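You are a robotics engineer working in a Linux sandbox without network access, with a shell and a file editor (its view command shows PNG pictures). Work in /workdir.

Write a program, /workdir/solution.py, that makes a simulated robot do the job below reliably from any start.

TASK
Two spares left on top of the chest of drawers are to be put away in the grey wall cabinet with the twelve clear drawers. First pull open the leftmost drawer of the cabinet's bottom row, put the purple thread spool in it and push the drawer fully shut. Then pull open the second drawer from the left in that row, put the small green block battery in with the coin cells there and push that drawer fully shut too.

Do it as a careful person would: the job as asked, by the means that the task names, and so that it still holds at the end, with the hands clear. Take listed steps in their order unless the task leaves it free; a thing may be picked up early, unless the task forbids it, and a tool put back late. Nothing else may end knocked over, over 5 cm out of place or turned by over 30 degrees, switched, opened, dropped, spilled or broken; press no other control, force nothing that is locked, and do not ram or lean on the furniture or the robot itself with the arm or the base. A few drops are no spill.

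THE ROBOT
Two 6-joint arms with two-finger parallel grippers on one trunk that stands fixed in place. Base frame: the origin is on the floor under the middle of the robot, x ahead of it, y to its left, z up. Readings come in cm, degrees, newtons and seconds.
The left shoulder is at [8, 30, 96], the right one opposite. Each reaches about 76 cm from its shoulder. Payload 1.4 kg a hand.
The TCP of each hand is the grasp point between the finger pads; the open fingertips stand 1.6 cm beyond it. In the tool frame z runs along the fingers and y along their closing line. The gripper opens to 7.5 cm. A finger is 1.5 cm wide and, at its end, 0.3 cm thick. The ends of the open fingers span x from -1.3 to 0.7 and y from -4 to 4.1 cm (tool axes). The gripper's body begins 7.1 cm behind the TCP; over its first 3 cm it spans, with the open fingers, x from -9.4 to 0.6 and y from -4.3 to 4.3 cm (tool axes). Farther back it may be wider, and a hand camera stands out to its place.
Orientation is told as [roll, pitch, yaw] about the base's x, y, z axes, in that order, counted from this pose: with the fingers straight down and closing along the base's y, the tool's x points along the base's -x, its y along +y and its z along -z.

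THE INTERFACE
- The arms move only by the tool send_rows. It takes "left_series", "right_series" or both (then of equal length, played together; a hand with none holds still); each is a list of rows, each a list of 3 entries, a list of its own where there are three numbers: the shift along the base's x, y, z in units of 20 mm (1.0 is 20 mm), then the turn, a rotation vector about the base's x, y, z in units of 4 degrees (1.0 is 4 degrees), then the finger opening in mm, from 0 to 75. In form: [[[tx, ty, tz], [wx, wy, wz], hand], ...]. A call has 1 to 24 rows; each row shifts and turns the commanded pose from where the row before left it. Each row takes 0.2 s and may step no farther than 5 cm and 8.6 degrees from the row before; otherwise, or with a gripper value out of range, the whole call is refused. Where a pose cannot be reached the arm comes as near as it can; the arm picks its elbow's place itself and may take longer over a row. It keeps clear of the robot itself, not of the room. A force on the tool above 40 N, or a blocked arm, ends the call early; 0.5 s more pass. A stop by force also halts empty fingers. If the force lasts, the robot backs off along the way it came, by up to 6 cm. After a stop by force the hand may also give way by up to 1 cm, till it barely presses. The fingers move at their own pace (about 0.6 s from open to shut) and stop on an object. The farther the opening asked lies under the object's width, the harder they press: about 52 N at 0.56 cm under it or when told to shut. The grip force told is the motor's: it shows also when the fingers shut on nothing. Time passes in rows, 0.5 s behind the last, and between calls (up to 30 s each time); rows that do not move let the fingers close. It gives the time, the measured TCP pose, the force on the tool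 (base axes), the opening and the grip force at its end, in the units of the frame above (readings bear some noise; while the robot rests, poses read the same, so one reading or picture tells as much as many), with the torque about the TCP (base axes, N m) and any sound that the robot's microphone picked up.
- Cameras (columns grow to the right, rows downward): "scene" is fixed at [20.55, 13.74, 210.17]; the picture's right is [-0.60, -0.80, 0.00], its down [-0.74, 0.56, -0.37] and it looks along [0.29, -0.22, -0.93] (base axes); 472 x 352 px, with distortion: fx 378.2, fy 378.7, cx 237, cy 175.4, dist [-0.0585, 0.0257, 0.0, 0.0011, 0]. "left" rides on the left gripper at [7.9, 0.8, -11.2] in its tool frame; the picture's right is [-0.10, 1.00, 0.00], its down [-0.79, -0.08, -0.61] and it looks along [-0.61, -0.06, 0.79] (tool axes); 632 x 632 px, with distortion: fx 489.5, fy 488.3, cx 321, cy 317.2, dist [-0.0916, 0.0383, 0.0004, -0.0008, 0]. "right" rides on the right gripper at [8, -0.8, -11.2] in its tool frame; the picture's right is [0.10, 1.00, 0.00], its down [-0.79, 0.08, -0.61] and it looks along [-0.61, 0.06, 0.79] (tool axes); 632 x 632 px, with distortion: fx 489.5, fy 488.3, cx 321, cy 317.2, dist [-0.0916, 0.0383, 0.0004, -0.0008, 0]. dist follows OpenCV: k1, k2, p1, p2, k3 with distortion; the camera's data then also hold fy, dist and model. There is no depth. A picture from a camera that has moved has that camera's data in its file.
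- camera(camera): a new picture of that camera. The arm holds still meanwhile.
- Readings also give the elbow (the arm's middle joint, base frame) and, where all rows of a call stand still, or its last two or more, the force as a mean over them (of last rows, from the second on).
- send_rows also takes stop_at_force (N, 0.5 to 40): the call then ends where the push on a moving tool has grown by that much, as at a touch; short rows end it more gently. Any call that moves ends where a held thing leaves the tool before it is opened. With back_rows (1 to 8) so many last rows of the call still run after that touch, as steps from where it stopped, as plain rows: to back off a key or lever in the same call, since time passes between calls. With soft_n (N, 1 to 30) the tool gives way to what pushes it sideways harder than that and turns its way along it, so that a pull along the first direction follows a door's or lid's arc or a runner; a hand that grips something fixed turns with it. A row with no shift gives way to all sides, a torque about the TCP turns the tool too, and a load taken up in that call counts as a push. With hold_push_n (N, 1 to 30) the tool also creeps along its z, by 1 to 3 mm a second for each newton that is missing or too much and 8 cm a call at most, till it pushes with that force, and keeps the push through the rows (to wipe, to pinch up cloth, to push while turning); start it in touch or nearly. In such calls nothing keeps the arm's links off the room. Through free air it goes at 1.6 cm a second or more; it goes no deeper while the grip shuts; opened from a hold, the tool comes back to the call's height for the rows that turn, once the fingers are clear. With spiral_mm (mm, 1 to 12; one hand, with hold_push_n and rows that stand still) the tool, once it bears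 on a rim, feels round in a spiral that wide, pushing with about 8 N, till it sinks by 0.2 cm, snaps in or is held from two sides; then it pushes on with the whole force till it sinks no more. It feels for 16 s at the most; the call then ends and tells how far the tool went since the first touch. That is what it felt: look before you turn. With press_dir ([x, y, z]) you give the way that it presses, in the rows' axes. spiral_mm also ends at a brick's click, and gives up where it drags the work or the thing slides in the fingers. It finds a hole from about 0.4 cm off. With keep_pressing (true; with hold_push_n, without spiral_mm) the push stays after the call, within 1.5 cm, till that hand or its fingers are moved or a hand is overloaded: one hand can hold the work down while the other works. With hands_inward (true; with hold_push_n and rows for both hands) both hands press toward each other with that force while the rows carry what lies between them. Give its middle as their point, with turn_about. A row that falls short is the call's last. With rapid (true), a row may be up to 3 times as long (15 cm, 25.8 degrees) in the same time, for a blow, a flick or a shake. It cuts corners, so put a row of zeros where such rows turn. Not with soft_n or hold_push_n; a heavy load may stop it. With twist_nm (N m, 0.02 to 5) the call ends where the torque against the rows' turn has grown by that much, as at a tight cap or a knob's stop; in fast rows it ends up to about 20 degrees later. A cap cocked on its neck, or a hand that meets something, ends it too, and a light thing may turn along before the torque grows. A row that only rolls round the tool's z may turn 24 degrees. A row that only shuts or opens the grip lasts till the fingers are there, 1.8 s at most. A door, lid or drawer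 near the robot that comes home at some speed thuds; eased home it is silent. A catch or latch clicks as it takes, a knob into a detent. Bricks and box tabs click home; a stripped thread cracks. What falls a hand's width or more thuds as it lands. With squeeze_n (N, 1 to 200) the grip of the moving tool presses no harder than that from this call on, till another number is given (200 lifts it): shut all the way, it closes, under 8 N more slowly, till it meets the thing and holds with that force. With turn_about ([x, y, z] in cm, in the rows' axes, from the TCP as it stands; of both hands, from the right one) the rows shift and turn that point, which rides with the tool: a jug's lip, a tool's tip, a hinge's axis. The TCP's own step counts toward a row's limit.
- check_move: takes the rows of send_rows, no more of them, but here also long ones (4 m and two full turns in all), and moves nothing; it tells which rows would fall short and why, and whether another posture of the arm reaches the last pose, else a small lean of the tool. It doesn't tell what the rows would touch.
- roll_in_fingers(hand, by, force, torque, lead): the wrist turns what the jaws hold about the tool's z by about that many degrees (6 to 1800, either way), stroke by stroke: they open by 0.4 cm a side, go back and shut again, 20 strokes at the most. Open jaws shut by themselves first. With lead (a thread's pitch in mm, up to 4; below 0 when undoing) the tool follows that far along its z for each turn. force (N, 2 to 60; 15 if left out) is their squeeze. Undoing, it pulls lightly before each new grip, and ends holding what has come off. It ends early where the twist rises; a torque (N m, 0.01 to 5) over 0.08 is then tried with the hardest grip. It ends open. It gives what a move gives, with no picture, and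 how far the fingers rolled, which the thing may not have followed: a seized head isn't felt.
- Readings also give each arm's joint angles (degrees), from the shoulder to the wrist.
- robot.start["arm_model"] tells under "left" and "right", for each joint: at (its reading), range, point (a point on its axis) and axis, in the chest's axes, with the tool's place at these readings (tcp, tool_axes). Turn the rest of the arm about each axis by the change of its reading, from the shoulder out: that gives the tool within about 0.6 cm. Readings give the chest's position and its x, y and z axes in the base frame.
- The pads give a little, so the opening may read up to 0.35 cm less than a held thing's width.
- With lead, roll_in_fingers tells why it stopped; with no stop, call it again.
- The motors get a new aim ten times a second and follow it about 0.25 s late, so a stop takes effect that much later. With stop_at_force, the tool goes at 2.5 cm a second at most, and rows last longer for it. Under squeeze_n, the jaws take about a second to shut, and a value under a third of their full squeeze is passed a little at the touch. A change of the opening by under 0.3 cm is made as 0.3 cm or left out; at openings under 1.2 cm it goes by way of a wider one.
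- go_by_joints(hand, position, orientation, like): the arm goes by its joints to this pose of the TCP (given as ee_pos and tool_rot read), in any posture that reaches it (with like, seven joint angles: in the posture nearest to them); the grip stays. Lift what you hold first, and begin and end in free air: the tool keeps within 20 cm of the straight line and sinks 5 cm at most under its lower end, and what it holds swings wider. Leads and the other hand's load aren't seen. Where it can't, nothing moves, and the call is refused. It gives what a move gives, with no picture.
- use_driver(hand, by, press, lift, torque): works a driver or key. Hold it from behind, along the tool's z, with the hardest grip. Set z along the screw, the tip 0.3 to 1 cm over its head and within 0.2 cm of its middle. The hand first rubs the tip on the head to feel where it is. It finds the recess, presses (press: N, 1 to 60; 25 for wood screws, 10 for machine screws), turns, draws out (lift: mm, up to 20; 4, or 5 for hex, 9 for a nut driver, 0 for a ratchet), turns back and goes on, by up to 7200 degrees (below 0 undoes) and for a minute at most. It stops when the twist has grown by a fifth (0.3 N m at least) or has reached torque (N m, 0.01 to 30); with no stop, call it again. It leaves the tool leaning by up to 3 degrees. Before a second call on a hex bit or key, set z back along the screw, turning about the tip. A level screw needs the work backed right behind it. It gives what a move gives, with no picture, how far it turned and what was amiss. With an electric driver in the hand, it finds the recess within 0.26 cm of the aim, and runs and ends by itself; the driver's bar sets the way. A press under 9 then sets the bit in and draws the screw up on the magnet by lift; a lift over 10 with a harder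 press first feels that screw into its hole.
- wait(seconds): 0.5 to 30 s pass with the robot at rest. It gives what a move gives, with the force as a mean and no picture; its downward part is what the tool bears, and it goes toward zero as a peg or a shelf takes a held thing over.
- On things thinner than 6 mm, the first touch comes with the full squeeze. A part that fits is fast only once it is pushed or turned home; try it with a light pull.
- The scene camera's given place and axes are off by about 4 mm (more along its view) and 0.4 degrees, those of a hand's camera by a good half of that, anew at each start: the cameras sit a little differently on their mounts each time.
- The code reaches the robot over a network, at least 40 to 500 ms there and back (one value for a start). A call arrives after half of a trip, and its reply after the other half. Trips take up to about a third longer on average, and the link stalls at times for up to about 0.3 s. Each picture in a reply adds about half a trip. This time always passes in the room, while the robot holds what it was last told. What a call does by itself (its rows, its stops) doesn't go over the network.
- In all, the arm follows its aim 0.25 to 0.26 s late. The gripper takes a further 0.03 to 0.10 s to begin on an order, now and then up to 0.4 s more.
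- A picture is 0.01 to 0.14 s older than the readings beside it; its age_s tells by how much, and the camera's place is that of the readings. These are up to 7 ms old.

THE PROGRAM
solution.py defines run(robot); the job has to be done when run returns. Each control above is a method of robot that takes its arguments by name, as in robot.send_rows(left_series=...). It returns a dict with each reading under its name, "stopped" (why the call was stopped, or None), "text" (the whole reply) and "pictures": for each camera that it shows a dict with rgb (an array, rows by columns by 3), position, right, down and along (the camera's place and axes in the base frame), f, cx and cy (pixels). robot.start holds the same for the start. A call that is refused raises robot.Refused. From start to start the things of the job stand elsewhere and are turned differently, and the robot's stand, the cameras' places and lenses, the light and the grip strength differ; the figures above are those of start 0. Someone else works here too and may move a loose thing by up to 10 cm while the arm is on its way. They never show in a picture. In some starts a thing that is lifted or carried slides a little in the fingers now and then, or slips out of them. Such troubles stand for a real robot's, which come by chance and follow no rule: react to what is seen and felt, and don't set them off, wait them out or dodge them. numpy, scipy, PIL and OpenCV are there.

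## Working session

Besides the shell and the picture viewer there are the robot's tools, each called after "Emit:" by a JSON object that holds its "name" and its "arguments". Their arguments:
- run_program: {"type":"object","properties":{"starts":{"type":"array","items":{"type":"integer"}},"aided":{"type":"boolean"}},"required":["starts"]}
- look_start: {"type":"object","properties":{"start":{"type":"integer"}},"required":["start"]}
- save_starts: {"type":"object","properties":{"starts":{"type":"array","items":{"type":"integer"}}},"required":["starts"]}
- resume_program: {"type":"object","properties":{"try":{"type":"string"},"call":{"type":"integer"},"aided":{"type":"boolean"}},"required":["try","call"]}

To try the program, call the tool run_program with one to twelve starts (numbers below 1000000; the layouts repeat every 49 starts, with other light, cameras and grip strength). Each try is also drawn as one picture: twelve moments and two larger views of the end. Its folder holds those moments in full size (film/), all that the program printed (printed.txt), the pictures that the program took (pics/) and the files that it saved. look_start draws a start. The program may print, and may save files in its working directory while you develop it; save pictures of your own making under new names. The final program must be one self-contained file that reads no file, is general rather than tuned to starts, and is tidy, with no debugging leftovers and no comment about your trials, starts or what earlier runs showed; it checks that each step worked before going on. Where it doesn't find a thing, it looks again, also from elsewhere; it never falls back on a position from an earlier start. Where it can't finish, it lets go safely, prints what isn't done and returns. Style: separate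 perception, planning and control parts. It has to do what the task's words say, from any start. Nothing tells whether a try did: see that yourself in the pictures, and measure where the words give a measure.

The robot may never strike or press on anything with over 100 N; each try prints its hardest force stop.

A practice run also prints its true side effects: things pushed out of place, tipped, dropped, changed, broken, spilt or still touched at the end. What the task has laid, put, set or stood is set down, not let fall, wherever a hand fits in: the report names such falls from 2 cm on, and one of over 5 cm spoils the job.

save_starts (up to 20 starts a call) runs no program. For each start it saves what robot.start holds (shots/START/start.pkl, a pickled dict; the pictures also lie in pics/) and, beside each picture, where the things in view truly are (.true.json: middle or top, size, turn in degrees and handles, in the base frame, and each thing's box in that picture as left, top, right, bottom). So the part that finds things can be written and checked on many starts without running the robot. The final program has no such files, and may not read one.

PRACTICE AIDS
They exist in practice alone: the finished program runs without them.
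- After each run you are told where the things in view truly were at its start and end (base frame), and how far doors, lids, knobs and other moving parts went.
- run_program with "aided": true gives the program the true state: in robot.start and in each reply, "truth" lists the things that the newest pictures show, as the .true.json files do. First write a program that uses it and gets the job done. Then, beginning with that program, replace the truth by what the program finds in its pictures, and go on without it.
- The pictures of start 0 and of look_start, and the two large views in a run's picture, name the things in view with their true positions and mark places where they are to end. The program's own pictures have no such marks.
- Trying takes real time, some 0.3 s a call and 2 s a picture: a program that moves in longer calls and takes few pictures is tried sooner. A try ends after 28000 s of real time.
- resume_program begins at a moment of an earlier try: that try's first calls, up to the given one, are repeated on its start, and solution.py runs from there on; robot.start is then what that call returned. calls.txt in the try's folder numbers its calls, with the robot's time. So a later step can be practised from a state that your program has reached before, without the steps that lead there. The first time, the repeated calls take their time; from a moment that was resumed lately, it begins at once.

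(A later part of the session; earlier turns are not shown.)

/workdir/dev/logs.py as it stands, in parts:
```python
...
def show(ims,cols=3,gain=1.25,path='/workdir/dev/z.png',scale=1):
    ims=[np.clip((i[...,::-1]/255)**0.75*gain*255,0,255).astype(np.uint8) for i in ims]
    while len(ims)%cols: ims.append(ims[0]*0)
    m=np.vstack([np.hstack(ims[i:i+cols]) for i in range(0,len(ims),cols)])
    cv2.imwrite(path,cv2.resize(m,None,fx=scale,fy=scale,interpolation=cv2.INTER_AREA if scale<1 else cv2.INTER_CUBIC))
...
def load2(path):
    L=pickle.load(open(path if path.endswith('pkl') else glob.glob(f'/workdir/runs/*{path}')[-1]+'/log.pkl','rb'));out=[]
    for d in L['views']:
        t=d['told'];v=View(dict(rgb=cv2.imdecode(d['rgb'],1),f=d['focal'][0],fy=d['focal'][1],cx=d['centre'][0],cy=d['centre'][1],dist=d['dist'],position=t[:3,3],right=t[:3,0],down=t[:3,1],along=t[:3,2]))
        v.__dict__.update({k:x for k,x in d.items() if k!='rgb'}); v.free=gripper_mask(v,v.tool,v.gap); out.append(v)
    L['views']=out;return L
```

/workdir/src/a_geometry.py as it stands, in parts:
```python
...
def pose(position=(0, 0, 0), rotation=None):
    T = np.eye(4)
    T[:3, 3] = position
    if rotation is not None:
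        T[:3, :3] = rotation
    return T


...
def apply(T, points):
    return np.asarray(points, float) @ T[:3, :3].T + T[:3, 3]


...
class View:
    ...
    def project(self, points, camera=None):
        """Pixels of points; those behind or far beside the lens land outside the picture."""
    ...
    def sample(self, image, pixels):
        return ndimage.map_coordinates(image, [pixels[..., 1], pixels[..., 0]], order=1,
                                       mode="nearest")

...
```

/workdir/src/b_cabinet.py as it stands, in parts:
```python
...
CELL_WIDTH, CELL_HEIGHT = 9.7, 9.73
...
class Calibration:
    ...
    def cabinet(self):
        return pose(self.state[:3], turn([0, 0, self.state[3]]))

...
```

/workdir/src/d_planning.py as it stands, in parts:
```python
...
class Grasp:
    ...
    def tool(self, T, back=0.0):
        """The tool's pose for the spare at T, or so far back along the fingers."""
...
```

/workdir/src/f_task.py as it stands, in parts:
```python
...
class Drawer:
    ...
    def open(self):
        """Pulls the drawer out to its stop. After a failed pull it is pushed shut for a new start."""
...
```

```bash
cd /workdir; cat src/d_planning*
```

```text
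# ======================================================================================
# Planning: what is known of the room, and free ways through it
# A drawer's frame is the cabinet's, moved to the drawer's middle line and out with it.
# ======================================================================================

TRAVEL = 12.5
TAB = np.array([-0.8, 0.0, 5.33])
INNER_FACE, INNER_HALF_WIDTH, FLOOR, RIM = 0.35, 4.15, 0.93, 9.1

FINGER_CORNER = np.array([0.8, 0.0, 1.35])
FINGER_END = np.array([0.5, 0.0, 1.6])
FINGER_BALLS = np.array([[0.35, 0.15, 1.0, 0.55], [-0.1, 0.25, 0.0, 0.9], [-0.2, 0.5, -1.6, 1.0],
                         [-1.7, 0.4, -1.6, 0.9], [-0.5, 1.0, -3.6, 1.3], [-3.0, 1.0, -3.8, 1.4],
                         [-0.6, 1.3, -5.8, 1.5], [-4.0, 1.3, -5.8, 1.6]])
HAND_BALLS = np.array([[x, y, -8.5, 1.9] for x in (-1.0, -4.4, -7.8) for y in (-4.0, 0.0, 4.0)]
                      + [[-4.4, 0, z, 3.2] for z in (-11.5, -15.0, -18.0)]
                      + [[8.1, y, -11.8, 1.6] for y in (-0.8, 0.8)] + [[x, 0, -12.5, 1.4] for x in (1, 4.5)])


class Solid:
    """A box with rounded edges."""

    def __init__(self, T, half, radius=0.0):
        self.into, self.half, self.radius = inverse(T), np.asarray(half, float), radius

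    @staticmethod
    def spanning(T, low, high):
        return Solid(T @ pose(np.add(low, high) / 2), np.subtract(high, low) / 2)

    def distance(self, points):
        beyond = np.abs(apply(self.into, points)) - self.half
        return np.linalg.norm(np.maximum(beyond, 0), axis=-1) + np.minimum(beyond.max(-1), 0) - self.radius


class Layout:
    """Where the cabinet, its drawers, the spares and the things beside them are."""

    def __init__(self, calibration):
        self.calibration = calibration
        self.travel = [0.0] * COLUMNS
        self.bystanders, self.spares = {}, {}

    @property
    def cabinet(self):
        return self.calibration.cabinet

    def on_top(self, x, y):
        """The point of the top under a place that is given in the cabinet's frame."""
        return np.append(apply(self.cabinet, [x, y, 0.0])[:2], TOP_HEIGHT)

    def may_hold_spare(self, place):
        """Whether a place lies on the top and outside the box."""
        x, y, _ = apply(inverse(self.cabinet), place)
        box = self.bystanders.get(BatteryBox)
        in_box = box is not None and np.all(np.abs(apply(inverse(box), place)[:2]) < BatteryBox.half[:2])
        return -40 < x < 4.5 and -50 < y < 35 and not in_box

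    def drawer(self, column):
        return self.cabinet @ pose([-self.travel[column], -(column + 0.5) * CELL_WIDTH, 0.0])

    def furniture(self, wanted=None):
        """The cabinet, the wall, the open drawers and the room under the cabinet, which counts as
        taken except as far as the wanted spare is in it."""
        if not self.calibration.known:
            return []
        width, height = COLUMNS * CELL_WIDTH, ROWS * CELL_HEIGHT
        free = (inverse(self.cabinet) @ self.spares[wanted])[0, 3] + 2.2 if wanted in self.spares else -np.inf
        return ([Solid.spanning(self.cabinet, [-1.7, -width - 0.6, -0.3], [16, 0.6, height + 0.6]),
                 Solid.spanning(self.cabinet, [max(-2.3, free), -width, -40], [16, 0, -5]),
                 Solid.spanning(self.cabinet, [15, -150, -100], [50, 150, 100])]
                + [Solid.spanning(self.drawer(column), [-1.7, -4.5, 0.2], [15, 4.5, RIM])
                   for column in range(COLUMNS) if self.travel[column] > 0])

    def loose_things(self, without=None):
        return ([Solid(T @ pose([0, 0, kind.half[2]]), kind.half, kind.radius) for kind, T in self.bystanders.items()]
                + [Solid(T, shape.half - 0.5, 0.5) for shape, T in self.spares.items() if shape is not without])


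def parked_tool(kinematics):
    return pose([27, 32 * kinematics.side, 110], aim(40))


def body_balls(kinematics, angles, gap, load=None):
    """Balls (x, y, z, radius) that cover an arm, its hand and a load (its pose in the tool's frame)."""
    tool, joints, axes = kinematics.forward(angles)
    finger = FINGER_BALLS + [0, gap / 2, 0, 0]
    balls = [finger, finger * [1, -1, 1, 1], HAND_BALLS]
    if load is not None:
        balls.append(np.column_stack([apply(load, [[0, 0, -0.9], [0, 0, 0.9]]), [1.6, 1.6]]))
    balls = np.vstack(balls)
    wrist = apply(tool, kinematics.wrist)
    motor = axes[4] * np.sign(axes[4] @ np.cross(wrist - joints[3], np.cross(UP, wrist - joints[1])))
    links = np.vstack([np.linspace(joints[1], joints[2], 7)[2:], np.linspace(joints[2], joints[3], 7)[1:],
                       (joints[3] + wrist) / 2, np.linspace(wrist, wrist + 7.0 * motor, 3)])
    return np.vstack([np.column_stack([apply(tool, balls[:, :3]), balls[:, 3]]),
                      np.column_stack([links, np.full(len(links), 3.8)])])


class FreeRoom:
    """Judges and plans an arm's moves, in true joint angles, while the other arm is parked."""

    WANTED, LEAST = 3.0, 0.3

    def __init__(self, kinematics, other, solids, gap, load=None):
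        self.kin, self.solids, self.gap, self.load = kinematics, solids, gap, load
        self.other = body_balls(other, other.solve(parked_tool(other)), 7.5)

    def clearances(self, postures, gap=None):
        """The least room round the arm in each posture. Room over the top counts double."""
        balls = np.array([body_balls(self.kin, angles, gap or self.gap, self.load) for angles in postures])
        middles, radii = balls[..., :3], balls[..., 3]
        to_other = np.linalg.norm(middles[:, :, None] - self.other[:, :3], axis=-1) - self.other[:, 3] - 2.0
        distances = np.min([solid.distance(middles) for solid in self.solids] + [to_other.min(-1)], axis=0)
        return np.minimum(distances - radii, 2 * (middles[..., 2] - radii - TOP_HEIGHT + 0.6)).min(axis=1)

    def clearance_at(self, tools, gap=None):
        """The least room round the arm at these poses; minus infinity if one is out of reach."""
        postures = [self.kin.solve(tool, 1.0, 4.0) for tool in tools]
        return -np.inf if any(angles is None for angles in postures) else self.clearances(postures, gap).min()

    def leg(self, a, b, least):
        """The cost of going straight by the joints; infinite with less room than `least`."""
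        length = np.linalg.norm((b - a) * [0.8, 0.8, 0.7, 0.4, 0.3, 0.15])
        clearances = self.clearances(np.linspace(a, b, int(length / 2.0) + 2))
        tightness = np.mean(np.maximum(self.WANTED - clearances, 0) ** 2)
        return length * (1 + 6 * tightness) if clearances.min() > least else np.inf

    def waypoints(self, a, b):
        """Postures above and behind both ends, and in the open room in front of the robot."""
        ends = [self.kin.forward(angles)[0] for angles in (a, b)]
        outward = lambda T: turn([0, 0, self.kin.bearing(T[:3, 3])])[:, 0]
        tools = [shifted(T, up * UP - back * outward(T))
                 for T in ends for back in (0, 6, 12) for up in (0, 6, 12) if back or up]
        y = 0.4 * (ends[0][1, 3] + ends[1][1, 3]) + 0.2 * self.kin.foot[1]
        tools += [pose([x, y, z], aim(dip, self.kin.bearing([x, y, z])))
                  for x in (28, 35, 42) for z in (102, 110, 118) for dip in (15, 45)]
        return [angles for angles in map(self.kin.solve, tools) if angles is not None]

    def route(self, a, b):
        """The corners of the best way from one posture to another, or None."""
        at_ends = self.clearances([a, b]).min()
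        if self.leg(a, b, min(self.WANTED, at_ends) - 0.1) < np.inf:
            return [b]
        least = min(self.LEAST, at_ends - 0.1)
        stops = self.waypoints(a, b)
        first = np.array([self.leg(a, stop, least) for stop in stops])
        last = np.array([self.leg(stop, b, least) for stop in stops])
        options = [(self.leg(a, b, least), [b])]
        options += [(cost + 3, [stop, b]) for cost, stop in zip(first + last, stops)]
        options += [(first[i] + self.leg(stops[i], stops[j], least) + last[j] + 6, [stops[i], stops[j], b])
                    for i in np.argsort(first)[:5] for j in np.argsort(last)[:5]]
        cost, corners = min(options, key=lambda option: option[0])
        return corners if cost < np.inf else None


def overlooks(kinematics, place, round_number):
    """Tool poses from which the hand's camera sees a place on the top closely, the best first.
    Each round begins from another side."""
    headings = kinematics.bearing(place) + np.roll([0, -25, 25], round_number)
    return [pose([*place[:2], TOP_HEIGHT + up] - back * turn([0, 0, heading])[:, 0], aim(58, heading))
            for back, up in ((10, 15), (15, 16), (20, 20)) for heading in headings]


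# ======================================================================================
# Planning: grasps
# ======================================================================================

def heading_of(direction):
    return np.degrees(np.arctan2(direction[1], direction[0]))


def stands(T):
    return abs(T[2, 2]) > 0.8


def resting(shape, T):
    """The same pose at the height at which the spare rests on the top."""
    return pose([*T[:2, 3], TOP_HEIGHT + half_extent(shape, T[:3, :3], UP)], T[:3, :3])


class Grasp:
    """A grip with the fingers' ends on one end of a spare, so that it hangs far below them."""

    DEPTH, PLAY, STAND_OFF = 1.0, 2.4, 7.0

    def __init__(self, shape, T, dip, heading):
        self.shape, self.dip, self.heading, self.standing = shape, dip, heading, stands(T)
        self.axes = aim(dip, heading)
        self.width = 2 * half_extent(shape, T[:3, :3], self.axes[:, 1])

    def tool(self, T, back=0.0):
        """The tool's pose for the spare at T, or so far back along the fingers."""
        ahead = turn([0, 0, self.heading])[:, 0]
        height = half_extent(self.shape, T[:3, :3], UP)
        if self.standing:
            corner = (height - self.DEPTH) * UP + (0.9 - 0.018 * self.dip) * ahead
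        else:
            corner = max(0.55 - height, -0.8) * UP + (self.shape.half[2] - 1.05) * ahead
        return pose(T[:3, 3] + corner - self.axes @ (FINGER_CORNER + [0, 0, back]), self.axes)

    def lifted(self, T):
        return shifted(self.tool(T, 2.0), 4.0 * UP)

    def resembles(self, other):
        return abs(wrap(self.heading - other.heading)) < 15 and abs(self.dip - other.dip) < 15

    def cost(self, room, T):
        """Grows with a lack of room round the arm and with a bend of the wrist."""
        tools = [self.tool(T, back) for back in (0.0, 2.0, 4.5, self.STAND_OFF)] + [self.lifted(T)]
        clearance = room.clearance_at(tools, self.width + self.PLAY)
        bend = wrap(self.heading - room.kin.bearing(T[:3, 3]))
        return 1.5 * max(2.5 - clearance, 0) ** 2 + (bend / 45) ** 2 if clearance > -0.3 else np.inf


def grasp_options(kinematics, shape, T):
    bearing = kinematics.bearing(T[:3, 3])
    if not stands(T):
        headings, dips = heading_of(T[:3, 2]) + np.array([0, 180]), (90, 80, 70, 60)
    else:
        headings = bearing + np.arange(-60, 61, 10) if shape.round else heading_of(T[:3, 0]) + np.arange(0, 360, 90)
        dips = (25, 30, 36, 44, 54, 66, 80)
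    return [Grasp(shape, T, dip, heading) for heading in headings for dip in dips]


class Pick:
    """The best grasp of one arm, and whether the spare goes straight to its drawer or by way of
    a better place on the top. Grasps like those that have failed cost more."""

    DETOUR_COST = 7.5

    def __init__(self, room, errand, T, drawer, failed):
        T = resting(errand.shape, T)
        self.cost, self.grasp, self.direct = np.inf, None, False
        release_costs = {}
        for grasp in grasp_options(room.kin, errand.shape, T):
            cost = grasp.cost(room, T) + 0.7 * sum(map(grasp.resembles, failed))
            if cost >= self.cost:
                continue
            if grasp.dip not in release_costs:
                held = inverse(grasp.tool(T)) @ T
                release_costs[grasp.dip] = Release(room.kin, drawer, errand, held, grasp.width).cost
            later = min(release_costs[grasp.dip], self.DETOUR_COST)
            if cost + later < self.cost:
                self.cost, self.grasp, self.direct = cost + later, grasp, later < self.DETOUR_COST


def resting_place(layout, room, grasp, T, next_arm):
    """A free spot for a spare that was taken at T, turned to suit the next arm.

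    Gives the spare's pose there and the grasp that goes with it, or None."""
    T, things = resting(grasp.shape, T), layout.loose_things(grasp.shape)
    best, best_cost = None, np.inf
    for spot in (layout.on_top(x, y) for x in (-24, -20, -16) for y in range(-16, 13, 4)):
        elbow_room = min([thing.distance(spot) for thing in things] + [12.0])
        for heading in next_arm.bearing(spot) + np.array([0, -90, 90] if grasp.standing else [0]):
            moved = pose([*spot[:2], T[2, 3]], turn([0, 0, heading - grasp.heading]) @ T[:3, :3])
            there = Grasp(grasp.shape, moved, grasp.dip, heading)
            cost = there.cost(room, moved) - elbow_room
            if elbow_room > 3.5 and cost < best_cost:
                best, best_cost = (moved, there), cost
    return best


# ======================================================================================
# Planning: the way into a drawer
# ======================================================================================

def surface_points(shape):
    if shape.round:
        return np.vstack([ring(shape.half[0], z) for z in (-shape.half[2], shape.half[2])])
    return np.array([[x, y, z] for x in (-1, 1) for y in (-1, 1) for z in (-1, 1)]) * shape.half


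class Release:
    """Where to let a held spare go in an open drawer: as low and as upright as the arm's reach
    and the drawer's rim allow."""

    OPENING, WALL_ROOM, MOST_FALL = 0.9, 0.55, 4.5

    def __init__(self, kinematics, drawer, errand, held, width):
        self.kin, self.drawer, self.held, self.behind = kinematics, drawer, held, errand.behind
        self.points = apply(held, surface_points(errand.shape))
        z = np.arange(FINGER_CORNER[2], -14, -0.2)
        outer = np.interp(-z, -FINGER_EDGES[0, :, 2], FINGER_EDGES[0, :, 1]) + (width + self.OPENING) / 2
        self.underside = np.vstack([np.column_stack([np.full(len(z), FINGER_CORNER[0]), side * outer, z])
                                    for side in (-1, 1)])
        self.cost = np.inf
        for heading in np.linspace(0, kinematics.bearing(drawer[:3, 3]), 5):
            for dip in np.arange(4.0, 36.0):
                tool, fall = self.lowest(aim(dip, heading))
                tilt = np.degrees(np.arccos(min(abs((tool @ held)[2, 2]), 1.0)))
                cost = fall + errand.tilt_cost * tilt
                if cost < self.cost and fall < self.MOST_FALL and self.reaches(tool):
                    self.cost, self.fall, self.tool, self.dip, self.heading = cost, fall, tool, dip, heading

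    def reaches(self, tool):
        return self.kin.solve(self.drawer @ tool, 0.45, 2.0) is not None

    def lowest(self, axes):
        """The tool's lowest pose in the drawer's frame with these axes, and the spare's fall from there."""
        points = self.points @ axes.T
        middle = points.mean(0)
        x = INNER_FACE + max(self.behind - middle[0], self.WALL_ROOM - points[:, 0].min())
        underside = self.underside @ axes.T + [x, -middle[1], 0]
        over_rim = (underside[:, 0] < INNER_FACE) | (np.abs(underside[:, 1]) > INNER_HALF_WIDTH - 0.2)
        z = max(RIM - underside[over_rim, 2].min(), FLOOR - points[:, 2].min())
        return pose([x, -middle[1], z], axes), z + points[:, 2].min() - FLOOR

    def with_foot_at(self, height):
        """The steepest pose in reach that has the spare over its place, with its foot at this height."""
        spot = apply(self.tool, self.held[:3, 3])
        for dip in np.arange(self.dip, -15, -1.0):
            axes = aim(dip, self.heading)
            xy = (spot - axes @ self.held[:3, 3])[:2]
            tool = pose([*xy, height - (self.points @ axes[2]).min()], axes)
            if self.reaches(tool):
                break
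        return tool

    def before_drawer(self, tool):
        ahead = turn([0, 0, self.heading])[:, 0]
        return shifted(tool, -(tool[0, 3] + 7.0) / ahead[0] * ahead)

    def way_in(self):
        """Tool poses from in front of the drawer, over its rim and down to the release."""
        down = [self.with_foot_at(height) for height in np.linspace(RIM + 1.2, FLOOR + self.fall, 7)[:-1]]
        return [self.drawer @ tool for tool in [self.before_drawer(down[0]), *down, self.tool]]

    def way_out(self):
        """Tool poses that take the empty fingers up over the rim and back."""
        raised = shifted(self.tool, 0.8 * UP)
        back = np.clip((RIM + 2.3 - raised[2, 3]) / np.sin(np.radians(self.dip)), 0.5, raised[0, 3] + 2.0)
        over_rim = raised @ pose([0, 0, -back])
        return [self.drawer @ tool for tool in (raised, over_rim, self.before_drawer(over_rim))]
```

```bash
cd /workdir; cat src/e_control*; cat dev/tail.py
```

```text
# ======================================================================================
# Control: one arm
# ======================================================================================

class Failure(Exception):
    """A step that cannot be done."""


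class Trouble(Failure):
    """A step that did not work, and may be tried again."""


class Arm:
    """Moves one arm. The motors' readings ("told") differ from the true pose of the tool by
    an offset in each joint and a small rest; both are learnt from pictures of the cabinet."""

    DEAD_BAND = np.array([0.3, 0.38, 0.48, 0.5, 0.42, 0.4])

    def __init__(self, robot, name, calibration):
        self.robot, self.name, self.calibration = robot, name, calibration
        start = robot.start
        chest = pose(start["chest position"], np.array(start["chest axes"]).T)
        self.kin = Kinematics(start["arm_model"][name], chest)
        self.rest, self.mount_error = np.eye(4), np.eye(4)
        self.note(start)
        self.goal, self.aim, self.bias = self.angles, self.angles, np.zeros(6)
        self.opening, self.clicked = 7.5, False

    def note(self, reply):
        read = lambda key: np.array(reply[self.name + "_" + key], float)
        axes = Rotation.from_euler("xyz", read("tool_rot"), degrees=True).as_matrix() @ FINGERS_DOWN
        self.told = pose(read("ee_pos"), axes)
        self.force, self.gap = read("ft_force"), float(read("finger_gap"))
        exact = self.kin.solve(self.told, 0.3, -5)
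        self.angles = read("joint angles")[Kinematics.MOVING] if exact is None else exact

    @property
    def offsets(self):
        return self.calibration.offsets(self.name)

    @property
    def tool(self):
        """The best estimate of the tool's true pose."""
        return self.kin.forward(self.posture)[0] @ self.rest

    @property
    def posture(self):
        return self.angles + self.offsets

    def angles_for(self, tool):
        """The readings at which the tool truly has this pose. At the end of the arm's reach
        the fingers are raised as little as it takes."""
        across = turn([0, 0, self.kin.bearing(tool[:3, 3])]) @ [0, -1, 0]
        for rise in np.arange(0, 12, 0.5):
            angles = self.kin.solve(nudged(tool, np.append(rise * across, np.zeros(3))) @ inverse(self.rest), 0.2, -3)
            if angles is not None:
                return angles - self.offsets
        raise Trouble(f"a pose is out of the {self.name} arm's reach")

    def play(self, aims, hold=0):
        """Leads the motors' aim through joint angles, one a row, then holds it for some rows."""
        aims = [self.aim] + [np.clip(aim, self.kin.range[:, 0] + 1, self.kin.range[:, 1] - 1) for aim in aims]
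        poses = [self.kin.forward(aim)[0] for aim in aims]
        changes = [change_between(a, b) for a, b in zip(poses, poses[1:])] + [np.zeros(6)] * hold
        rows = [[(change[3:] / 2).tolist(), (change[:3] / 4).tolist(), 10 * self.opening] for change in changes]
        for first in range(0, len(rows), 24):
            stop = self.send(rows[first:first + 24])
            if stop:
                self.goal, self.aim = self.angles, self.angles + self.bias
                raise Trouble(f"the {self.name} arm was stopped: {stop}")
        self.aim = aims[-1]

    def send(self, rows):
        """Gives the reason if the rows were stopped or refused."""
        try:
            reply = self.robot.send_rows(**{self.name + "_series": rows})
        except self.robot.Refused as refusal:
            return str(refusal) or "refused"
        self.note(reply)
        self.clicked = self.clicked or "click" in str(reply.get("heard"))
        return reply["stopped"]

    def swing(self, corners, step=3.0):
        """Goes by the joints through readings, `step` cm a row, easing in and out. The aim
        runs ahead of each moving joint by as much as its friction holds it back."""
        corners = [self.goal] + list(corners)
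        fine = np.vstack([np.linspace(a, b, int(2 + np.abs(b - a).max()), endpoint=False)
                          for a, b in zip(corners, corners[1:])] + [corners[-1]])
        poses = [self.kin.forward(q)[0] for q in fine]
        cost = [max(d / step, a / min(7.0, 4 * step)) for d, a in map(apart, poses, poses[1:])]
        along = np.concatenate([[0], np.cumsum(cost)])
        speeds = np.ones(int(np.ceil(along[-1])) + 2)
        speeds[[0, -1]] = 0.5
        marks = np.cumsum(speeds) / speeds.sum() * along[-1]
        lead, aims = self.aim - self.goal, []
        for angles in np.column_stack([np.interp(marks, along, joint) for joint in fine.T]):
            pull = np.clip((angles - self.goal) / self.DEAD_BAND * 2, -1, 1)
            lead = lead + np.abs(pull) * (self.bias + np.sign(pull) * self.DEAD_BAND - lead)
            aims.append(angles + lead)
            self.goal = angles
        self.play(aims)

    def line(self, *tools, step=1.5):
        """Takes the tool on straight lines through poses."""
        path = [T for a, b in zip((self.tool,) + tools, tools) for T in line_of_poses(a, b, 1.0, 4.0)]
        self.swing([self.angles_for(T) for T in path], step)

    def learn_bias(self):
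        """After a move through free air: what the joints lack beyond their friction."""
        self.bias = self.bias + 0.4 * np.clip(self.goal - self.angles, -1.5, 1.5)

    def settle(self, tool, tolerance=0.1, tries=4):
        """Works off what the soft joints lack of a pose."""
        self.goal = self.angles_for(tool)
        for _ in range(tries):
            distance, angle = apart(self.tool, tool)
            if distance < tolerance and angle < 0.8:
                break
            lack = self.goal - self.angles
            way = np.sign(lack)
            lead = way * np.maximum(way * (self.aim - self.angles), way * self.bias + 0.8 * self.DEAD_BAND)
            aim = np.where(np.abs(lack) > 0.08, self.goal + np.clip(lead, -3, 3), self.aim)
            self.play(np.linspace(self.aim, aim, 4)[1:])

    def grip(self, opening, rows=4):
        self.opening = opening
        self.play([], rows)

    def placed(self, view):
        """Gives a picture of this hand the best estimate of its camera's pose."""
        view.mount = inverse(self.mount_error) @ view.told_mount
        view.tool = self.kin.forward(view.angles + self.offsets)[0] @ self.rest
        view.pose = view.tool @ view.mount
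        view.free = gripper_mask(view, view.tool, view.gap)
        return view

    def look(self, picture=None):
        view = View(picture or self.robot.camera(camera=self.name)["pictures"][self.name])
        view.told_mount, view.angles, view.gap = inverse(self.told) @ view.told, self.angles, self.gap
        return self.placed(view)


# ======================================================================================
# Control: both arms in the room
# ======================================================================================

class Body:
    """The two arms. One works at a time, and the other is parked meanwhile."""

    def __init__(self, robot):
        self.robot = robot
        self.calibration = Calibration()
        self.layout = Layout(self.calibration)
        self.arms = [Arm(robot, name, self.calibration) for name in ("left", "right")]
        self.busy = None

    def nearest_first(self, place):
        return sorted(self.arms, key=lambda arm: abs(place[1] - arm.kin.foot[1]))

    def room(self, arm, without=None, load=None):
        other = self.arms[arm is self.arms[0]]
        return FreeRoom(arm.kin, other.kin, self.layout.furniture(without) + self.layout.loose_things(without),
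                        max(arm.gap, arm.opening), load)

    def travel(self, arm, tool, step=3.0, without=None, load=None):
        """Takes an arm to a pose by a free way."""
        if self.busy is not arm:
            self.park()
        self.busy, arm.rest = arm, np.eye(4)
        corners = self.room(arm, without, load).route(arm.posture, arm.angles_for(tool) + arm.offsets)
        if corners is None:
            raise Trouble(f"the {arm.name} arm has no free way")
        arm.swing([corner - arm.offsets for corner in corners], step)
        arm.learn_bias()

    def park(self):
        """Takes the arm that has been at work out of the way."""
        if self.busy is not None:
            self.travel(self.busy, parked_tool(self.busy.kin))
            self.busy = None

    def rise(self, arm):
        """Up from the low start pose. A wrist that may be under the cabinet tilts out from there first."""
        place = arm.tool[:3, 3]
        first = 0.2 if place[0] > 44 else 2.5
        arm.line(pose(place + [1.25, 0, first], aim(76)), pose(place + [1.7, 0, first + 0.6], aim(69)), step=0.7)
        arm.line(pose(place + [1, 0, 8], aim(60)), pose(place + [-3, 0, 15], aim(52)), step=1.8)
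        arm.learn_bias()

    def sight_cabinet(self, arm, slack=1.0):
        """Corrects the arm's idea of where it is from a picture of the cabinet's front."""
        view = arm.look()
        fit = CabinetFit(view, inverse(self.layout.cabinet) @ view.pose, 1.5 * slack, 0.7 * slack, 1 + slack)
        if fit.sound():
            self.calibration.update(arm.name, arm.kin, view, fit)
            seen = self.layout.cabinet @ fit.camera @ inverse(view.mount)
            arm.rest = inverse(arm.kin.forward(arm.posture)[0]) @ seen
        return fit.sound()


def persist(step, tries=3):
    """Runs a step, and again if it meets with trouble."""
    for _ in range(tries - 1):
        try:
            return step()
        except Trouble:
            pass
    return step()


# ---- development logging ----
import pickle, time, sys
np.set_printoptions(precision=2, suppress=True, linewidth=220)
LOG = dict(views=[], moves=[], truth=[], peeks=[])
_look, _play, _run, _gained = Arm.look, Arm.play, run, has_arrived
def _caller():
    f = sys._getframe(2); names = []
    while f and len(names) < 4: names.append(f.f_code.co_name); f = f.f_back
    return '<'.join(names)
def _pack(v): return {k: (cv2.imencode('.png', x)[1] if k == 'rgb' else x) for k, x in v.__dict__.items() if k not in ('soft', 'log_grey', 'free')}
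def look(self, picture=None):
    v = _look(self, picture); v.tag, v.name = _caller(), self.name
    v.cabinet = self.calibration.cabinet; v.offsets = self.offsets.copy(); v.call = SPY.n
    LOG['views'].append(v); v.move = len(LOG['moves']); return v
def play(self, aims, hold=0):
    before = self.angles; stop = None
    try: _play(self, aims, hold)
    except Trouble as t: stop = str(t); raise
    finally: LOG['moves'].append(dict(name=self.name, tag=_caller(), aims=np.array(aims), before=before, angles=self.angles, force=self.force, gap=self.gap, stop=stop, tool=self.tool, call=SPY.n))
def has_arrived(shape, before, after):
    r = _gained(shape, before, after)
    n = np.sum(shape.greenness * after - ndimage.maximum_filter(shape.greenness * before, 7) > 0.03)
    print('  arrived' if n > 120 else '!! arrived', n)
    LOG['peeks'].append((before, after, shape.name, r)); return r
Arm.look, Arm.play = look, play
class Spy:
    def __init__(s, r): s.r = r; s.start = r.start; s.Refused = r.Refused; s.truth = {}; s.n = 0; s.t = 0; s.see(r.start); s.out = open('detail.txt', 'w')
    def see(s, reply):
        for t in reply.get('truth') or []: s.truth[t['name']] = t
    def __getattr__(s, k):
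        def call(**a):
            reply = getattr(s.r, k)(**a); s.n += 1; s.see(reply); s.t = reply.get('t', s.t); s.text = reply['text']
            if k == 'camera' and a['camera'] != 'scene': LOG['truth'].append((s.n, len(LOG['views']), reply.get('truth')))
            extra = [l for l in reply['text'].split('\n') if not l.startswith(('left_', 'right_', 'chest', 't:', 'left joints', 'right joints', 'stops so far', 'heard: click'))]
            if k == 'send_rows' and extra: print('!! call', s.n, extra)
            return reply
        return call
_print = print
def print(*a):
    _print(SPY.n, *a, file=SPY.out, flush=True)
    if str(a[0]).startswith(('!!', '  trouble', 'calls', 'Not')): _print(*a)
def run(robot):
    global SPY
    SPY = Spy(robot); LOG['start'] = {k: v for k, v in robot.start.items()}
    t0 = time.process_time()
    try: _run(SPY)
    finally:
        print('calls', SPY.n, 'robot time', SPY.t, 'cpu', round(time.process_time() - t0, 1))
        LOG['views'] = [_pack(v) for v in LOG['views']]
        pickle.dump(LOG, open('log.pkl', 'wb'))
```

```bash
cd /workdir; cat src/f_task*
```

```text
# ======================================================================================
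# Control: looking for things
# ======================================================================================

class Scout:
    """Takes the hands' cameras to where they see things, and notes these in the layout."""

    LOOKOUTS = (([28, 24, 118], 15, -22), ([31, 14, 117], 14, -8), ([26, 30, 114], 10, -35))

    def __init__(self, body):
        self.body, self.layout = body, body.layout
        self.rounds = Counter()

    def lookout(self, arm, place, dip, heading):
        side = arm.kin.side
        persist(lambda: self.body.travel(arm, pose(np.multiply(place, [1, side, 1]), aim(dip, heading * side))))
        return arm.look()

    def find_bearings(self, arm):
        """Raises an arm, finds how its camera sits from its fingers, and finds the cabinet with it."""
        calibration = self.body.calibration
        first = arm.look(self.body.robot.start["pictures"][arm.name])
        persist(lambda: self.body.rise(arm))
        for lookout in self.LOOKOUTS:
            view = self.lookout(arm, *lookout)
            error = mount_error([first, view])
            if error is not None:
                arm.mount_error = error @ arm.mount_error
                first, view = arm.placed(first), arm.placed(view)
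            fit = find_cabinet(view)
            if fit:
                if not calibration.known:
                    calibration.begin(view.pose[:3, 3] - fit.camera[:3, 3])
                calibration.update(arm.name, arm.kin, view, fit)
                return persist(self.body.park)
        raise Failure("the cabinet was not found")

    def calibrate(self, arm):
        side = arm.kin.side
        for place, dip, heading in (([-25, -6 + 13 * side, 1], 20, -22), ([-21, -6 + 7 * side, 7], 24, -26)):
            tool = pose(apply(self.layout.cabinet, place), aim(dip, heading * side))
            persist(lambda: self.body.travel(arm, tool))
            self.body.sight_cabinet(arm, 2.0)

    def views_of_top(self, arm):
        for aside, heading in ((10, -20), (20, -8)):
            tool = pose([25, self.layout.on_top(-16, -6 + aside * arm.kin.side)[1], 110], aim(62, heading * arm.kin.side))
            persist(lambda: self.body.travel(arm, tool))
            yield arm.look()

    def survey(self, shapes):
        """Finds the cabinet, the spares and the things that stand near them."""
        for arm in self.body.arms:
            self.find_bearings(arm)
        views = []
        for arm in self.body.arms:
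            self.calibrate(arm)
            views += [(arm, view) for view in self.views_of_top(arm)]
        views = [arm.placed(view) for arm, view in views]
        for kind in (BatteryBox, SprayBottle):
            foot = find_bystander(views, kind, self.layout.on_top(-16, -8))
            if foot is not None:
                self.layout.bystanders[kind] = foot
        for shape in shapes:
            self.spot(shape, views)

    def spot(self, shape, views):
        """Notes the spare's pose if one of these pictures shows it on the top."""
        T = find_spare(views, shape, self.layout.may_hold_spare)
        if T is not None:
            self.layout.spares[shape] = T
        return T is not None

    def overlook(self, shape, place, arms):
        """Looks closely at a place, with the first of the arms that has room there."""
        for arm in arms:
            arm.opening = 7.5
            for tool in overlooks(arm.kin, place, self.rounds[shape]):
                if self.body.room(arm).clearance_at([tool]) > 2.5:
                    self.body.travel(arm, tool)
                    view = arm.look()
                    self.rounds[shape] += 1
                    for other in set(self.layout.spares) - {shape}:
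                        self.spot(other, [view])
                    return self.spot(shape, [view])
        return False

    def locate(self, shape, arms):
        """Looks for a spare where it was last, then over all of the top, then closely part by part."""
        at_last_place = lambda: (shape in self.layout.spares
                                 and self.overlook(shape, self.layout.spares[shape][:3, 3], arms))
        if at_last_place():
            return True
        for arm in arms:
            for view in self.views_of_top(arm):
                if self.spot(shape, [view]) and at_last_place():
                    return True
        places = [self.layout.on_top(x, y) for y in (16, 2, -12, -26) for x in (-24, -10)]
        return any(self.overlook(shape, place, self.body.nearest_first(place)) for place in places)


# ======================================================================================
# Control: a drawer
# ======================================================================================

class Drawer:
    def __init__(self, body, column):
        self.body, self.layout, self.column = body, body.layout, column
        self.arms = body.nearest_first(self.frame[:3, 3])

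    @property
    def frame(self):
        return self.layout.drawer(self.column)

    def at_tab(self, x, aside=0.0):
        """The tool with its fingers above and below the tab, x cm farther in than the tab's edge."""
        side = self.arm.kin.side
        return self.frame @ pose(TAB + [x, aside * side, 0], aim(0, -10 * side, 90 * side))

    def at_face(self, x, dip=3.0):
        """The tool with its fingers' ends over the tab, x cm farther in than the drawer's face."""
        axes = aim(dip, self.arm.kin.bearing(self.frame[:3, 3]) / 2.5)
        return self.frame @ pose([x, 0, 7.0] - axes @ FINGER_END, axes)

    def open(self):
        """Pulls the drawer out to its stop. After a failed pull it is pushed shut for a new start."""
        def attempt():
            if self.layout.travel[self.column] > 0:
                self.shut()
            try:
                self.take_tab()
                self.pull()
            finally:
                self.arm.grip(3.0, 3)
                self.arm.line(self.arm.tool @ pose([0, 0, -5.5]))
        persist(attempt)

    def take_tab(self):
        arm = self.arm
        arm.opening = 3.0
        self.body.travel(arm, self.at_tab(-8, 1))
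        sighted = self.body.sight_cabinet(arm) or self.body.sight_cabinet(arm, 2.5)
        arm.line(self.at_tab(-4, 0.5))
        if not (self.body.sight_cabinet(arm) or sighted):
            raise Trouble("the cabinet's front could not be made out")
        arm.line(self.at_tab(-1.2), step=0.8)
        arm.settle(self.at_tab(-1.2), 0.15)
        arm.grip(0.0)
        if not self.holds_tab():
            raise Trouble("the drawer's tab was missed")

    def holds_tab(self):
        return 0.1 < self.arm.gap < 0.6

    def pull(self):
        arm, start, outward = self.arm, self.arm.tool, -self.frame[:3, 0]
        pulled = lambda: (arm.tool - start)[:3, 3] @ outward
        self.layout.travel[self.column] = TRAVEL
        arm.line(shifted(start, (TRAVEL - 1.5) * outward), step=0.8)
        for beyond in (0.5, 1.0, 1.6, 2.2):
            arm.swing([arm.angles_for(shifted(start, (TRAVEL + beyond) * outward))], 0.4)
            if pulled() > TRAVEL - 0.1:
                break
        if not self.holds_tab() or pulled() < TRAVEL - 0.5:
            raise Trouble("the drawer did not come out")
        arm.swing([arm.angles_for(shifted(start, pulled() * outward))], 0.5)

    def front(self):
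        """The colours that show through the open drawer's front."""
        self.arm.opening = 0.0
        self.body.travel(self.arm, self.at_face(-6.0, 15.0))
        self.body.sight_cabinet(self.arm)
        return front_greenness(self.arm.look(), self.frame)

    def shut(self):
        if self.layout.travel[self.column] > 0:
            persist(self.push)

    def push(self):
        """Pushes the drawer home with the closed fingers, until its catch takes."""
        arm = self.arm
        arm.opening = 0.0
        self.body.travel(arm, self.at_face(-5.0))
        self.body.sight_cabinet(arm)
        arm.line(self.at_face(-2.2))
        arm.settle(self.at_face(-2.2), 0.2, 2)
        arm.clicked = False
        try:
            arm.line(self.at_face(TRAVEL - 2.0), step=0.8)
            if not any(self.press_home(beyond) for beyond in (0.8, 1.5, 2.2, 2.9)):
                raise Trouble("the drawer did not go home")
            self.layout.travel[self.column] = 0.0
        finally:
            arm.line(arm.tool @ pose([0, 0, -7.0]))

    def press_home(self, beyond):
        """Aims the fingers `beyond` the shut drawer's face, and tells whether the drawer is home:
        flush with the cabinet, and either heard to click or firmly pressed."""
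        arm = self.arm
        arm.swing([arm.angles_for(self.at_face(TRAVEL + beyond))], 0.3)
        self.body.sight_cabinet(arm)
        lacking = (self.at_face(TRAVEL) - arm.tool)[:3, 3] @ self.frame[:3, 0]
        print("  shut", round(lacking, 2), arm.clicked, arm.force)
        return lacking < 0.5 if arm.clicked else lacking < 0.2 and beyond > 2


# ======================================================================================
# Control: a spare, from the top into its open drawer
# ======================================================================================

class Carrier:
    MOST_STEPS = 16

    def __init__(self, body, scout, drawer, errand):
        self.body, self.layout, self.scout, self.drawer = body, body.layout, scout, drawer
        self.errand, self.shape = errand, errand.shape
        self.arm = self.grasp = self.held = None
        self.carried, self.misses = False, []

    def stow(self):
        """Gets the spare into the drawer, starting over where it was moved, missed or lost."""
        empty, reason = persist(self.drawer.front), "no grasp would do"
        for _ in range(self.MOST_STEPS):
            try:
                if self.holding():
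                    self.put_in()
                elif self.carried and has_arrived(self.shape, empty, self.drawer.front()):
                    return
                elif self.scout.locate(self.shape, self.drawer.arms):
                    self.fetch()
                else:
                    raise Failure(f"the {self.shape.name} is seen neither on the top nor in the drawer")
            except Trouble as trouble:
                reason = trouble
                print("  trouble:", trouble)
        raise Failure(reason)

    def holding(self):
        """Whether the spare is in the hand. One that was lost is first looked for under the hand."""
        if self.held is not None:
            self.arm.grip(0.0, 3)
            if self.arm.gap < 0.3:
                self.layout.spares[self.shape] = resting(self.shape, self.arm.tool @ self.held)
                self.held = None
        return self.held is not None

    def fetch(self):
        """Takes the spare with the arm that does it best. If that grasp won't do for the drawer,
        the spare is moved to a better place on the top."""
        T, self.carried = self.layout.spares[self.shape], False
        failed = [grasp for grasp, place in self.misses if apart(place, T)[0] < 2.5]
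        picks = {arm: Pick(self.body.room(arm, self.shape), self.errand, T, self.drawer.frame, failed)
                 for arm in self.drawer.arms}
        arm = min(picks, key=lambda arm: picks[arm].cost)
        grasp = picks[arm].grasp
        if grasp is None:
            raise Trouble(f"no hand can get at the {self.shape.name}")
        print("grasp", arm.name, grasp.dip, round(wrap(grasp.heading)), stands(T), *[f'{p.cost:.1f}{"" if p.direct else "*"}' for p in picks.values()])
        self.arm, self.grasp = arm, grasp
        arm.opening = grasp.width + grasp.PLAY
        self.misses.append((grasp, T))
        self.body.travel(arm, grasp.tool(T, grasp.STAND_OFF))
        try:
            found = self.close_in(T)
            arm.grip(0.0, 5)
            if abs(arm.gap + 0.1 - grasp.width) > 0.5:
                raise Trouble(f"the {self.shape.name} was missed")
        except Trouble:
            arm.grip(grasp.width + grasp.PLAY)
            arm.line(grasp.tool(T, grasp.STAND_OFF))
            raise
        self.misses.pop()
        self.held = inverse(arm.tool) @ found
        self.held[1, 3], self.carried = 0.0, True
        arm.line(shifted(arm.tool, UP), grasp.lifted(found), step=0.8)
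        self.check_hold()
        if not picks[arm].direct:
            self.set_down()

    def close_in(self, T):
        """Leads the open fingers round the spare by sight. Gives the spare's pose as last seen."""
        arm, grasp = self.arm, self.grasp
        T = self.follow(T, 1.0)
        arm.line(grasp.tool(T, 3.0), step=1.0)
        T = self.follow(T, 0.6)
        arm.line(grasp.tool(T), step=0.8)
        for tolerance in (0.3, 0.35, 0.45, 0.7):
            arm.settle(grasp.tool(T), 0.12, 3)
            T = self.follow(T, 0.45)
            error = grasp.tool(T)[:3, 3] - arm.tool[:3, 3]
            print("  error", error)
            if np.linalg.norm(error * [1, 1, 2]) < tolerance:
                return T
        raise Trouble(f"the fingers did not get round the {self.shape.name}")

    def follow(self, T, slack):
        """The spare's pose in a new picture, if it is still about where the grasp expects it."""
        fit = SpareFit(self.arm.look(), self.shape, T, [1.5, 1.5, 4, slack, slack, slack / 4], 1.3 * slack)
        print("  follow", round(fit.score, 2), fit.pose[:3, 3])
        width = 2 * half_extent(self.shape, fit.pose[:3, :3], self.grasp.axes[:, 1])
        if fit.score < 0.48 or abs(width - self.grasp.width) > 0.6:
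            raise Trouble(f"the {self.shape.name} is not where it was seen")
        self.layout.spares[self.shape] = fit.pose
        return fit.pose

    def check_hold(self):
        """Makes sure that the spare is still held, and sees where it sits between the fingers."""
        if self.arm.gap < 0.3:
            raise Trouble(f"the {self.shape.name} slipped out")
        tool = self.arm.tool
        fit = SpareFit(self.arm.look(), self.shape, tool @ self.held, [0.5, 0.5, 4, 0.3, 0.3, 0.6], 0.8)
        print("  hold", self.arm.gap, round(fit.score, 2), (inverse(tool) @ fit.pose)[:3, 3], change_between(self.held, inverse(tool) @ fit.pose))
        if fit.score > 0.6:
            self.held = inverse(tool) @ fit.pose

    def carry(self, tool):
        self.body.travel(self.arm, tool, 2.0, self.shape, self.held)

    def set_down(self):
        """Stands or lays the spare on a free spot of the top."""
        arm = self.arm
        room = self.body.room(arm, self.shape)
        place = resting_place(self.layout, room, self.grasp, self.layout.spares[self.shape], self.drawer.arm.kin)
        if place is None:
            raise Trouble(f"there is no room to set the {self.shape.name} down")
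        T, grasp = place
        self.carry(grasp.lifted(T))
        self.check_hold()
        tool = pose(T[:3, 3] - grasp.axes @ self.held[:3, 3], grasp.axes)
        arm.line(shifted(tool, UP), tool, step=0.6)
        arm.settle(tool, 0.12, 3)
        arm.grip(grasp.width + grasp.PLAY)
        self.held, self.carried, self.layout.spares[self.shape] = None, False, T
        arm.line(grasp.tool(T, grasp.STAND_OFF), step=1.0)

    def free_hand(self):
        if self.holding():
            self.set_down()

    def release(self):
        release = Release(self.arm.kin, self.drawer.frame, self.errand, self.held, self.arm.gap)
        if release.cost == np.inf:
            self.set_down()
            raise Trouble(f"the {self.shape.name} could not be lowered far enough")
        return release

    def put_in(self):
        """Lowers the spare into the drawer and lets it go there."""
        arm = self.arm
        self.carry(self.release().way_in()[0])
        if not (self.body.sight_cabinet(arm) or self.body.sight_cabinet(arm, 2.5)):
            raise Trouble("the cabinet's front could not be made out")
        self.check_hold()
        arm.line(*self.release().way_in()[:2], step=1.0)
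        self.body.sight_cabinet(arm, 0.5)
        self.check_hold()
        release = self.release()
        print("  release", round(release.fall, 2), release.dip, round(release.heading))
        way = release.way_in()
        arm.settle(way[1], 0.2, 2)
        try:
            arm.line(*way[2:], step=0.6)
            arm.settle(way[-1], 0.15, 2)
            print("  lack", change_between(arm.tool, way[-1]), arm.force)
            arm.look()
            arm.grip(arm.gap + release.OPENING)
            self.held = None
            del self.layout.spares[self.shape]
            arm.look()
        finally:
            arm.line(*(release.way_out() if self.held is None or arm.gap < 0.3 else way[-2::-1]), step=1.2)


# ======================================================================================
# The job
# ======================================================================================

Errand = namedtuple("Errand", "shape drawer column behind tilt_cost")
ERRANDS = (Errand(Spool(), "leftmost bottom drawer", column=0, behind=2.2, tilt_cost=0.1),
           Errand(Battery(), "second bottom drawer", column=1, behind=6.4, tilt_cost=0.02))


def carried_out(what, *steps):
    """Runs steps in turn and tells whether all of them worked. If not, prints what is not done."""
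    try:
        for step in steps:
            step()
    except Failure as failure:
        print(f"Not done: {what}, because {failure}.")
        return False
    return True


def put_away(body, scout, errand):
    """Does an errand as far as it goes. Tells whether the hands are empty and the drawer is shut."""
    drawer = Drawer(body, errand.column)
    carrier = Carrier(body, scout, drawer, errand)
    carried_out(f"putting the {errand.shape.name} into the {errand.drawer}", drawer.open, carrier.stow)
    return carried_out(f"shutting the {errand.drawer}", lambda: persist(carrier.free_hand), drawer.shut)


def run(robot):
    body = Body(robot)
    scout = Scout(body)
    ready = carried_out("looking round", lambda: scout.survey([errand.shape for errand in ERRANDS]))
    for errand in ERRANDS:
        if ready:
            ready = put_away(body, scout, errand)
        else:
            print(f"Not done: putting the {errand.shape.name} into the {errand.drawer}.")
    carried_out("taking the hands clear", lambda: persist(body.park))
```

```bash
cd /workdir; cat dev/p3.py; cat dev/logs.py; cat dev/env.py; cat dev/sm.py; ls runs runs/015 runs/015/* | head -80
```

```text
exec(open('/workdir/dev/env.py').read())
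L=load2(sys.argv[1]); V=[v for v in L['views'] if v.tag.startswith('front')]
b,a=L['peeks'][1][:2]
m=cv2.resize(np.vstack([np.clip(128+600*x[::-1,::-1],0,255) for x in (b,a)]).astype(np.uint8),(632,632))
show([V[2].rgb,V[3].rgb,np.dstack([m]*3)],scale=0.65,gain=1.0)
import pickle,numpy as np,cv2
def load(path):
    out=[]
    for t,n,rgb,f,c,d,told,mount,ang,g in pickle.load(open(path,'rb')):
        v=View(dict(rgb=rgb,f=f[0],fy=f[1],cx=c[0],cy=c[1],dist=d,position=told[:3,3],right=told[:3,0],down=told[:3,1],along=told[:3,2]))
        v.tag,v.name,v.mount,v.angles,v.gap=t,n,mount,ang,g
        out.append(v)
    return out
def show(ims,cols=3,gain=1.25,path='/workdir/dev/z.png',scale=1):
    ims=[np.clip((i[...,::-1]/255)**0.75*gain*255,0,255).astype(np.uint8) for i in ims]
    while len(ims)%cols: ims.append(ims[0]*0)
    m=np.vstack([np.hstack(ims[i:i+cols]) for i in range(0,len(ims),cols)])
    cv2.imwrite(path,cv2.resize(m,None,fx=scale,fy=scale,interpolation=cv2.INTER_AREA if scale<1 else cv2.INTER_CUBIC))
def draw(v,shape,T,k=3,size=200):
    c=v.project(T[:3,3]); pts=v.project(apply(T,shape.outline(apply(inverse(T),v.pose[:3,3]))[0]))
    k=600/max(np.ptp(pts,axis=0).max()*1.8,30)
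    M=np.array([[-k,0,300+k*c[0]],[0,-k,300+k*c[1]]])
    im=cv2.warpAffine(v.rgb,M,(600,600),flags=cv2.INTER_CUBIC)
    for p in pts: cv2.circle(im,tuple(np.rint(M@[*p,1]).astype(int).tolist()),2,(255,0,0),-1)
    return im
np.set_printoptions(precision=2,suppress=True,linewidth=200)
def load2(path):
    L=pickle.load(open(path if path.endswith('pkl') else glob.glob(f'/workdir/runs/*{path}')[-1]+'/log.pkl','rb'));out=[]
    for d in L['views']:
        t=d['told'];v=View(dict(rgb=cv2.imdecode(d['rgb'],1),f=d['focal'][0],fy=d['focal'][1],cx=d['centre'][0],cy=d['centre'][1],dist=d['dist'],position=t[:3,3],right=t[:3,0],down=t[:3,1],along=t[:3,2]))
        v.__dict__.update({k:x for k,x in d.items() if k!='rgb'}); v.free=gripper_mask(v,v.tool,v.gap); out.append(v)
    L['views']=out;return L
import time,glob,os,sys,json
for f in sorted(glob.glob('/workdir/src/[a-f]*.py'))+['/workdir/dev/logs.py']: exec(compile(open(f).read(),f,'exec'))
# summary of runs: python dev/sm.py 014
exec(open('/workdir/dev/env.py').read())
import re
for pat in sys.argv[1:]:
  for d in sorted(glob.glob(f'/workdir/runs/{pat}*')):
    if not os.path.exists(d+'/log.pkl'): continue
    L=pickle.load(open(d+'/log.pkl','rb')); txt=open(d+'/detail.txt').read(); V=L['views']
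    falls=[]
    for n,vi,tr in L['truth']:
        if tr and vi<len(V) and V[vi]['tag'].startswith('put_in') and not V[vi-1]['tag'].startswith('put_in'):
            falls+=[f"{t['foot_top_z'][0]-114.2:.1f}/t{t.get('tilt',0)}" for t in tr if t['name'] in('thread spool','block battery') and 'foot_top_z' in t and t['centre'][0]<V[vi]['cabinet'][0,3]]
    g=re.findall(r'grasp (\w)\w+ (\d+) (-?\d+) (\w)',txt); fo=[float(x) for x in re.findall(r'follow ([\d.]+)',txt)]; ho=[float(x) for x in re.findall(r'hold [\d.]+ ([\d.]+)',txt)]
    print(os.path.basename(d),[''.join((a,b,'@',c,'' if e=='T' else 'L')) for a,b,c,e in g],'pred',re.findall(r'release ([\d.]+)',txt),'true',falls,'follow',min(fo,default=0),'hold',min(ho,default=0),'arr',re.findall(r'arrived (\d+)',txt),'shut',re.findall(r'shut (\S+ \w)',txt),'F',round(max(np.linalg.norm(m['force']) for m in L['moves'])))
runs:
002_start1
004_start0
005_start0
006_start0
007_start0
008_start13
008_start2
008_start21
008_start26
008_start35
008_start4
008_start6
008_start8
009_start0
010_start11
010_start13
010_start14
010_start33
010_start4
010_start6
011_start0
012_start0
012_start13
012_start4
012_start6
013_start1
013_start14
013_start2
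013_start3
013_start33
013_start35
014_start1
014_start3
014_start35
014_start5
014_start7
015_start10
015_start12
015_start15
015_start16
015_start8
015_start9
ls: cannot access 'runs/015/*': No such file or directory
```

```bash
cd /workdir; cat > dev/p4.py <<'E'
exec(open('/workdir/dev/env.py').read())
def rect(view, drawer):
    y, z = np.meshgrid(np.arange(4.5, -4.5, -0.05), np.arange(9.0, 0.0, -0.05))
    px = view.project(apply(drawer, np.stack([np.zeros_like(y), y, z], -1)))
    return np.dstack([view.sample(view.soft[...,c], px) for c in range(3)])
ims=[];out=[]
for d in sorted(glob.glob('/workdir/runs/01[45]*')):
    L=load2(d+'/log.pkl'); V=[v for v in L['views'] if v.tag.startswith('front')]
    row=[]
    for v in V[:4]:
        col=int(v.name=='right' and 0)
        best=min(range(2),key=lambda c:abs((v.cabinet@pose([-12.5,-(c+.5)*CELL_WIDTH,0]))[1,3]-v.tool[1,3]))
        F=v.cabinet@pose([-12.5,-(best+.5)*CELL_WIDTH,0]); row.append(rect(v,F)); out.append((os.path.basename(d),best,v.name,row[-1]))
    while len(row)<4: row.append(row[0]*0)
    ims+=row
pickle.dump(out,open('/workdir/dev/fronts.pkl','wb'))
show([i.astype(np.uint8) for i in ims],cols=8,gain=1.0)
E
python dev/p4.py
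```

```text
(no output)
```

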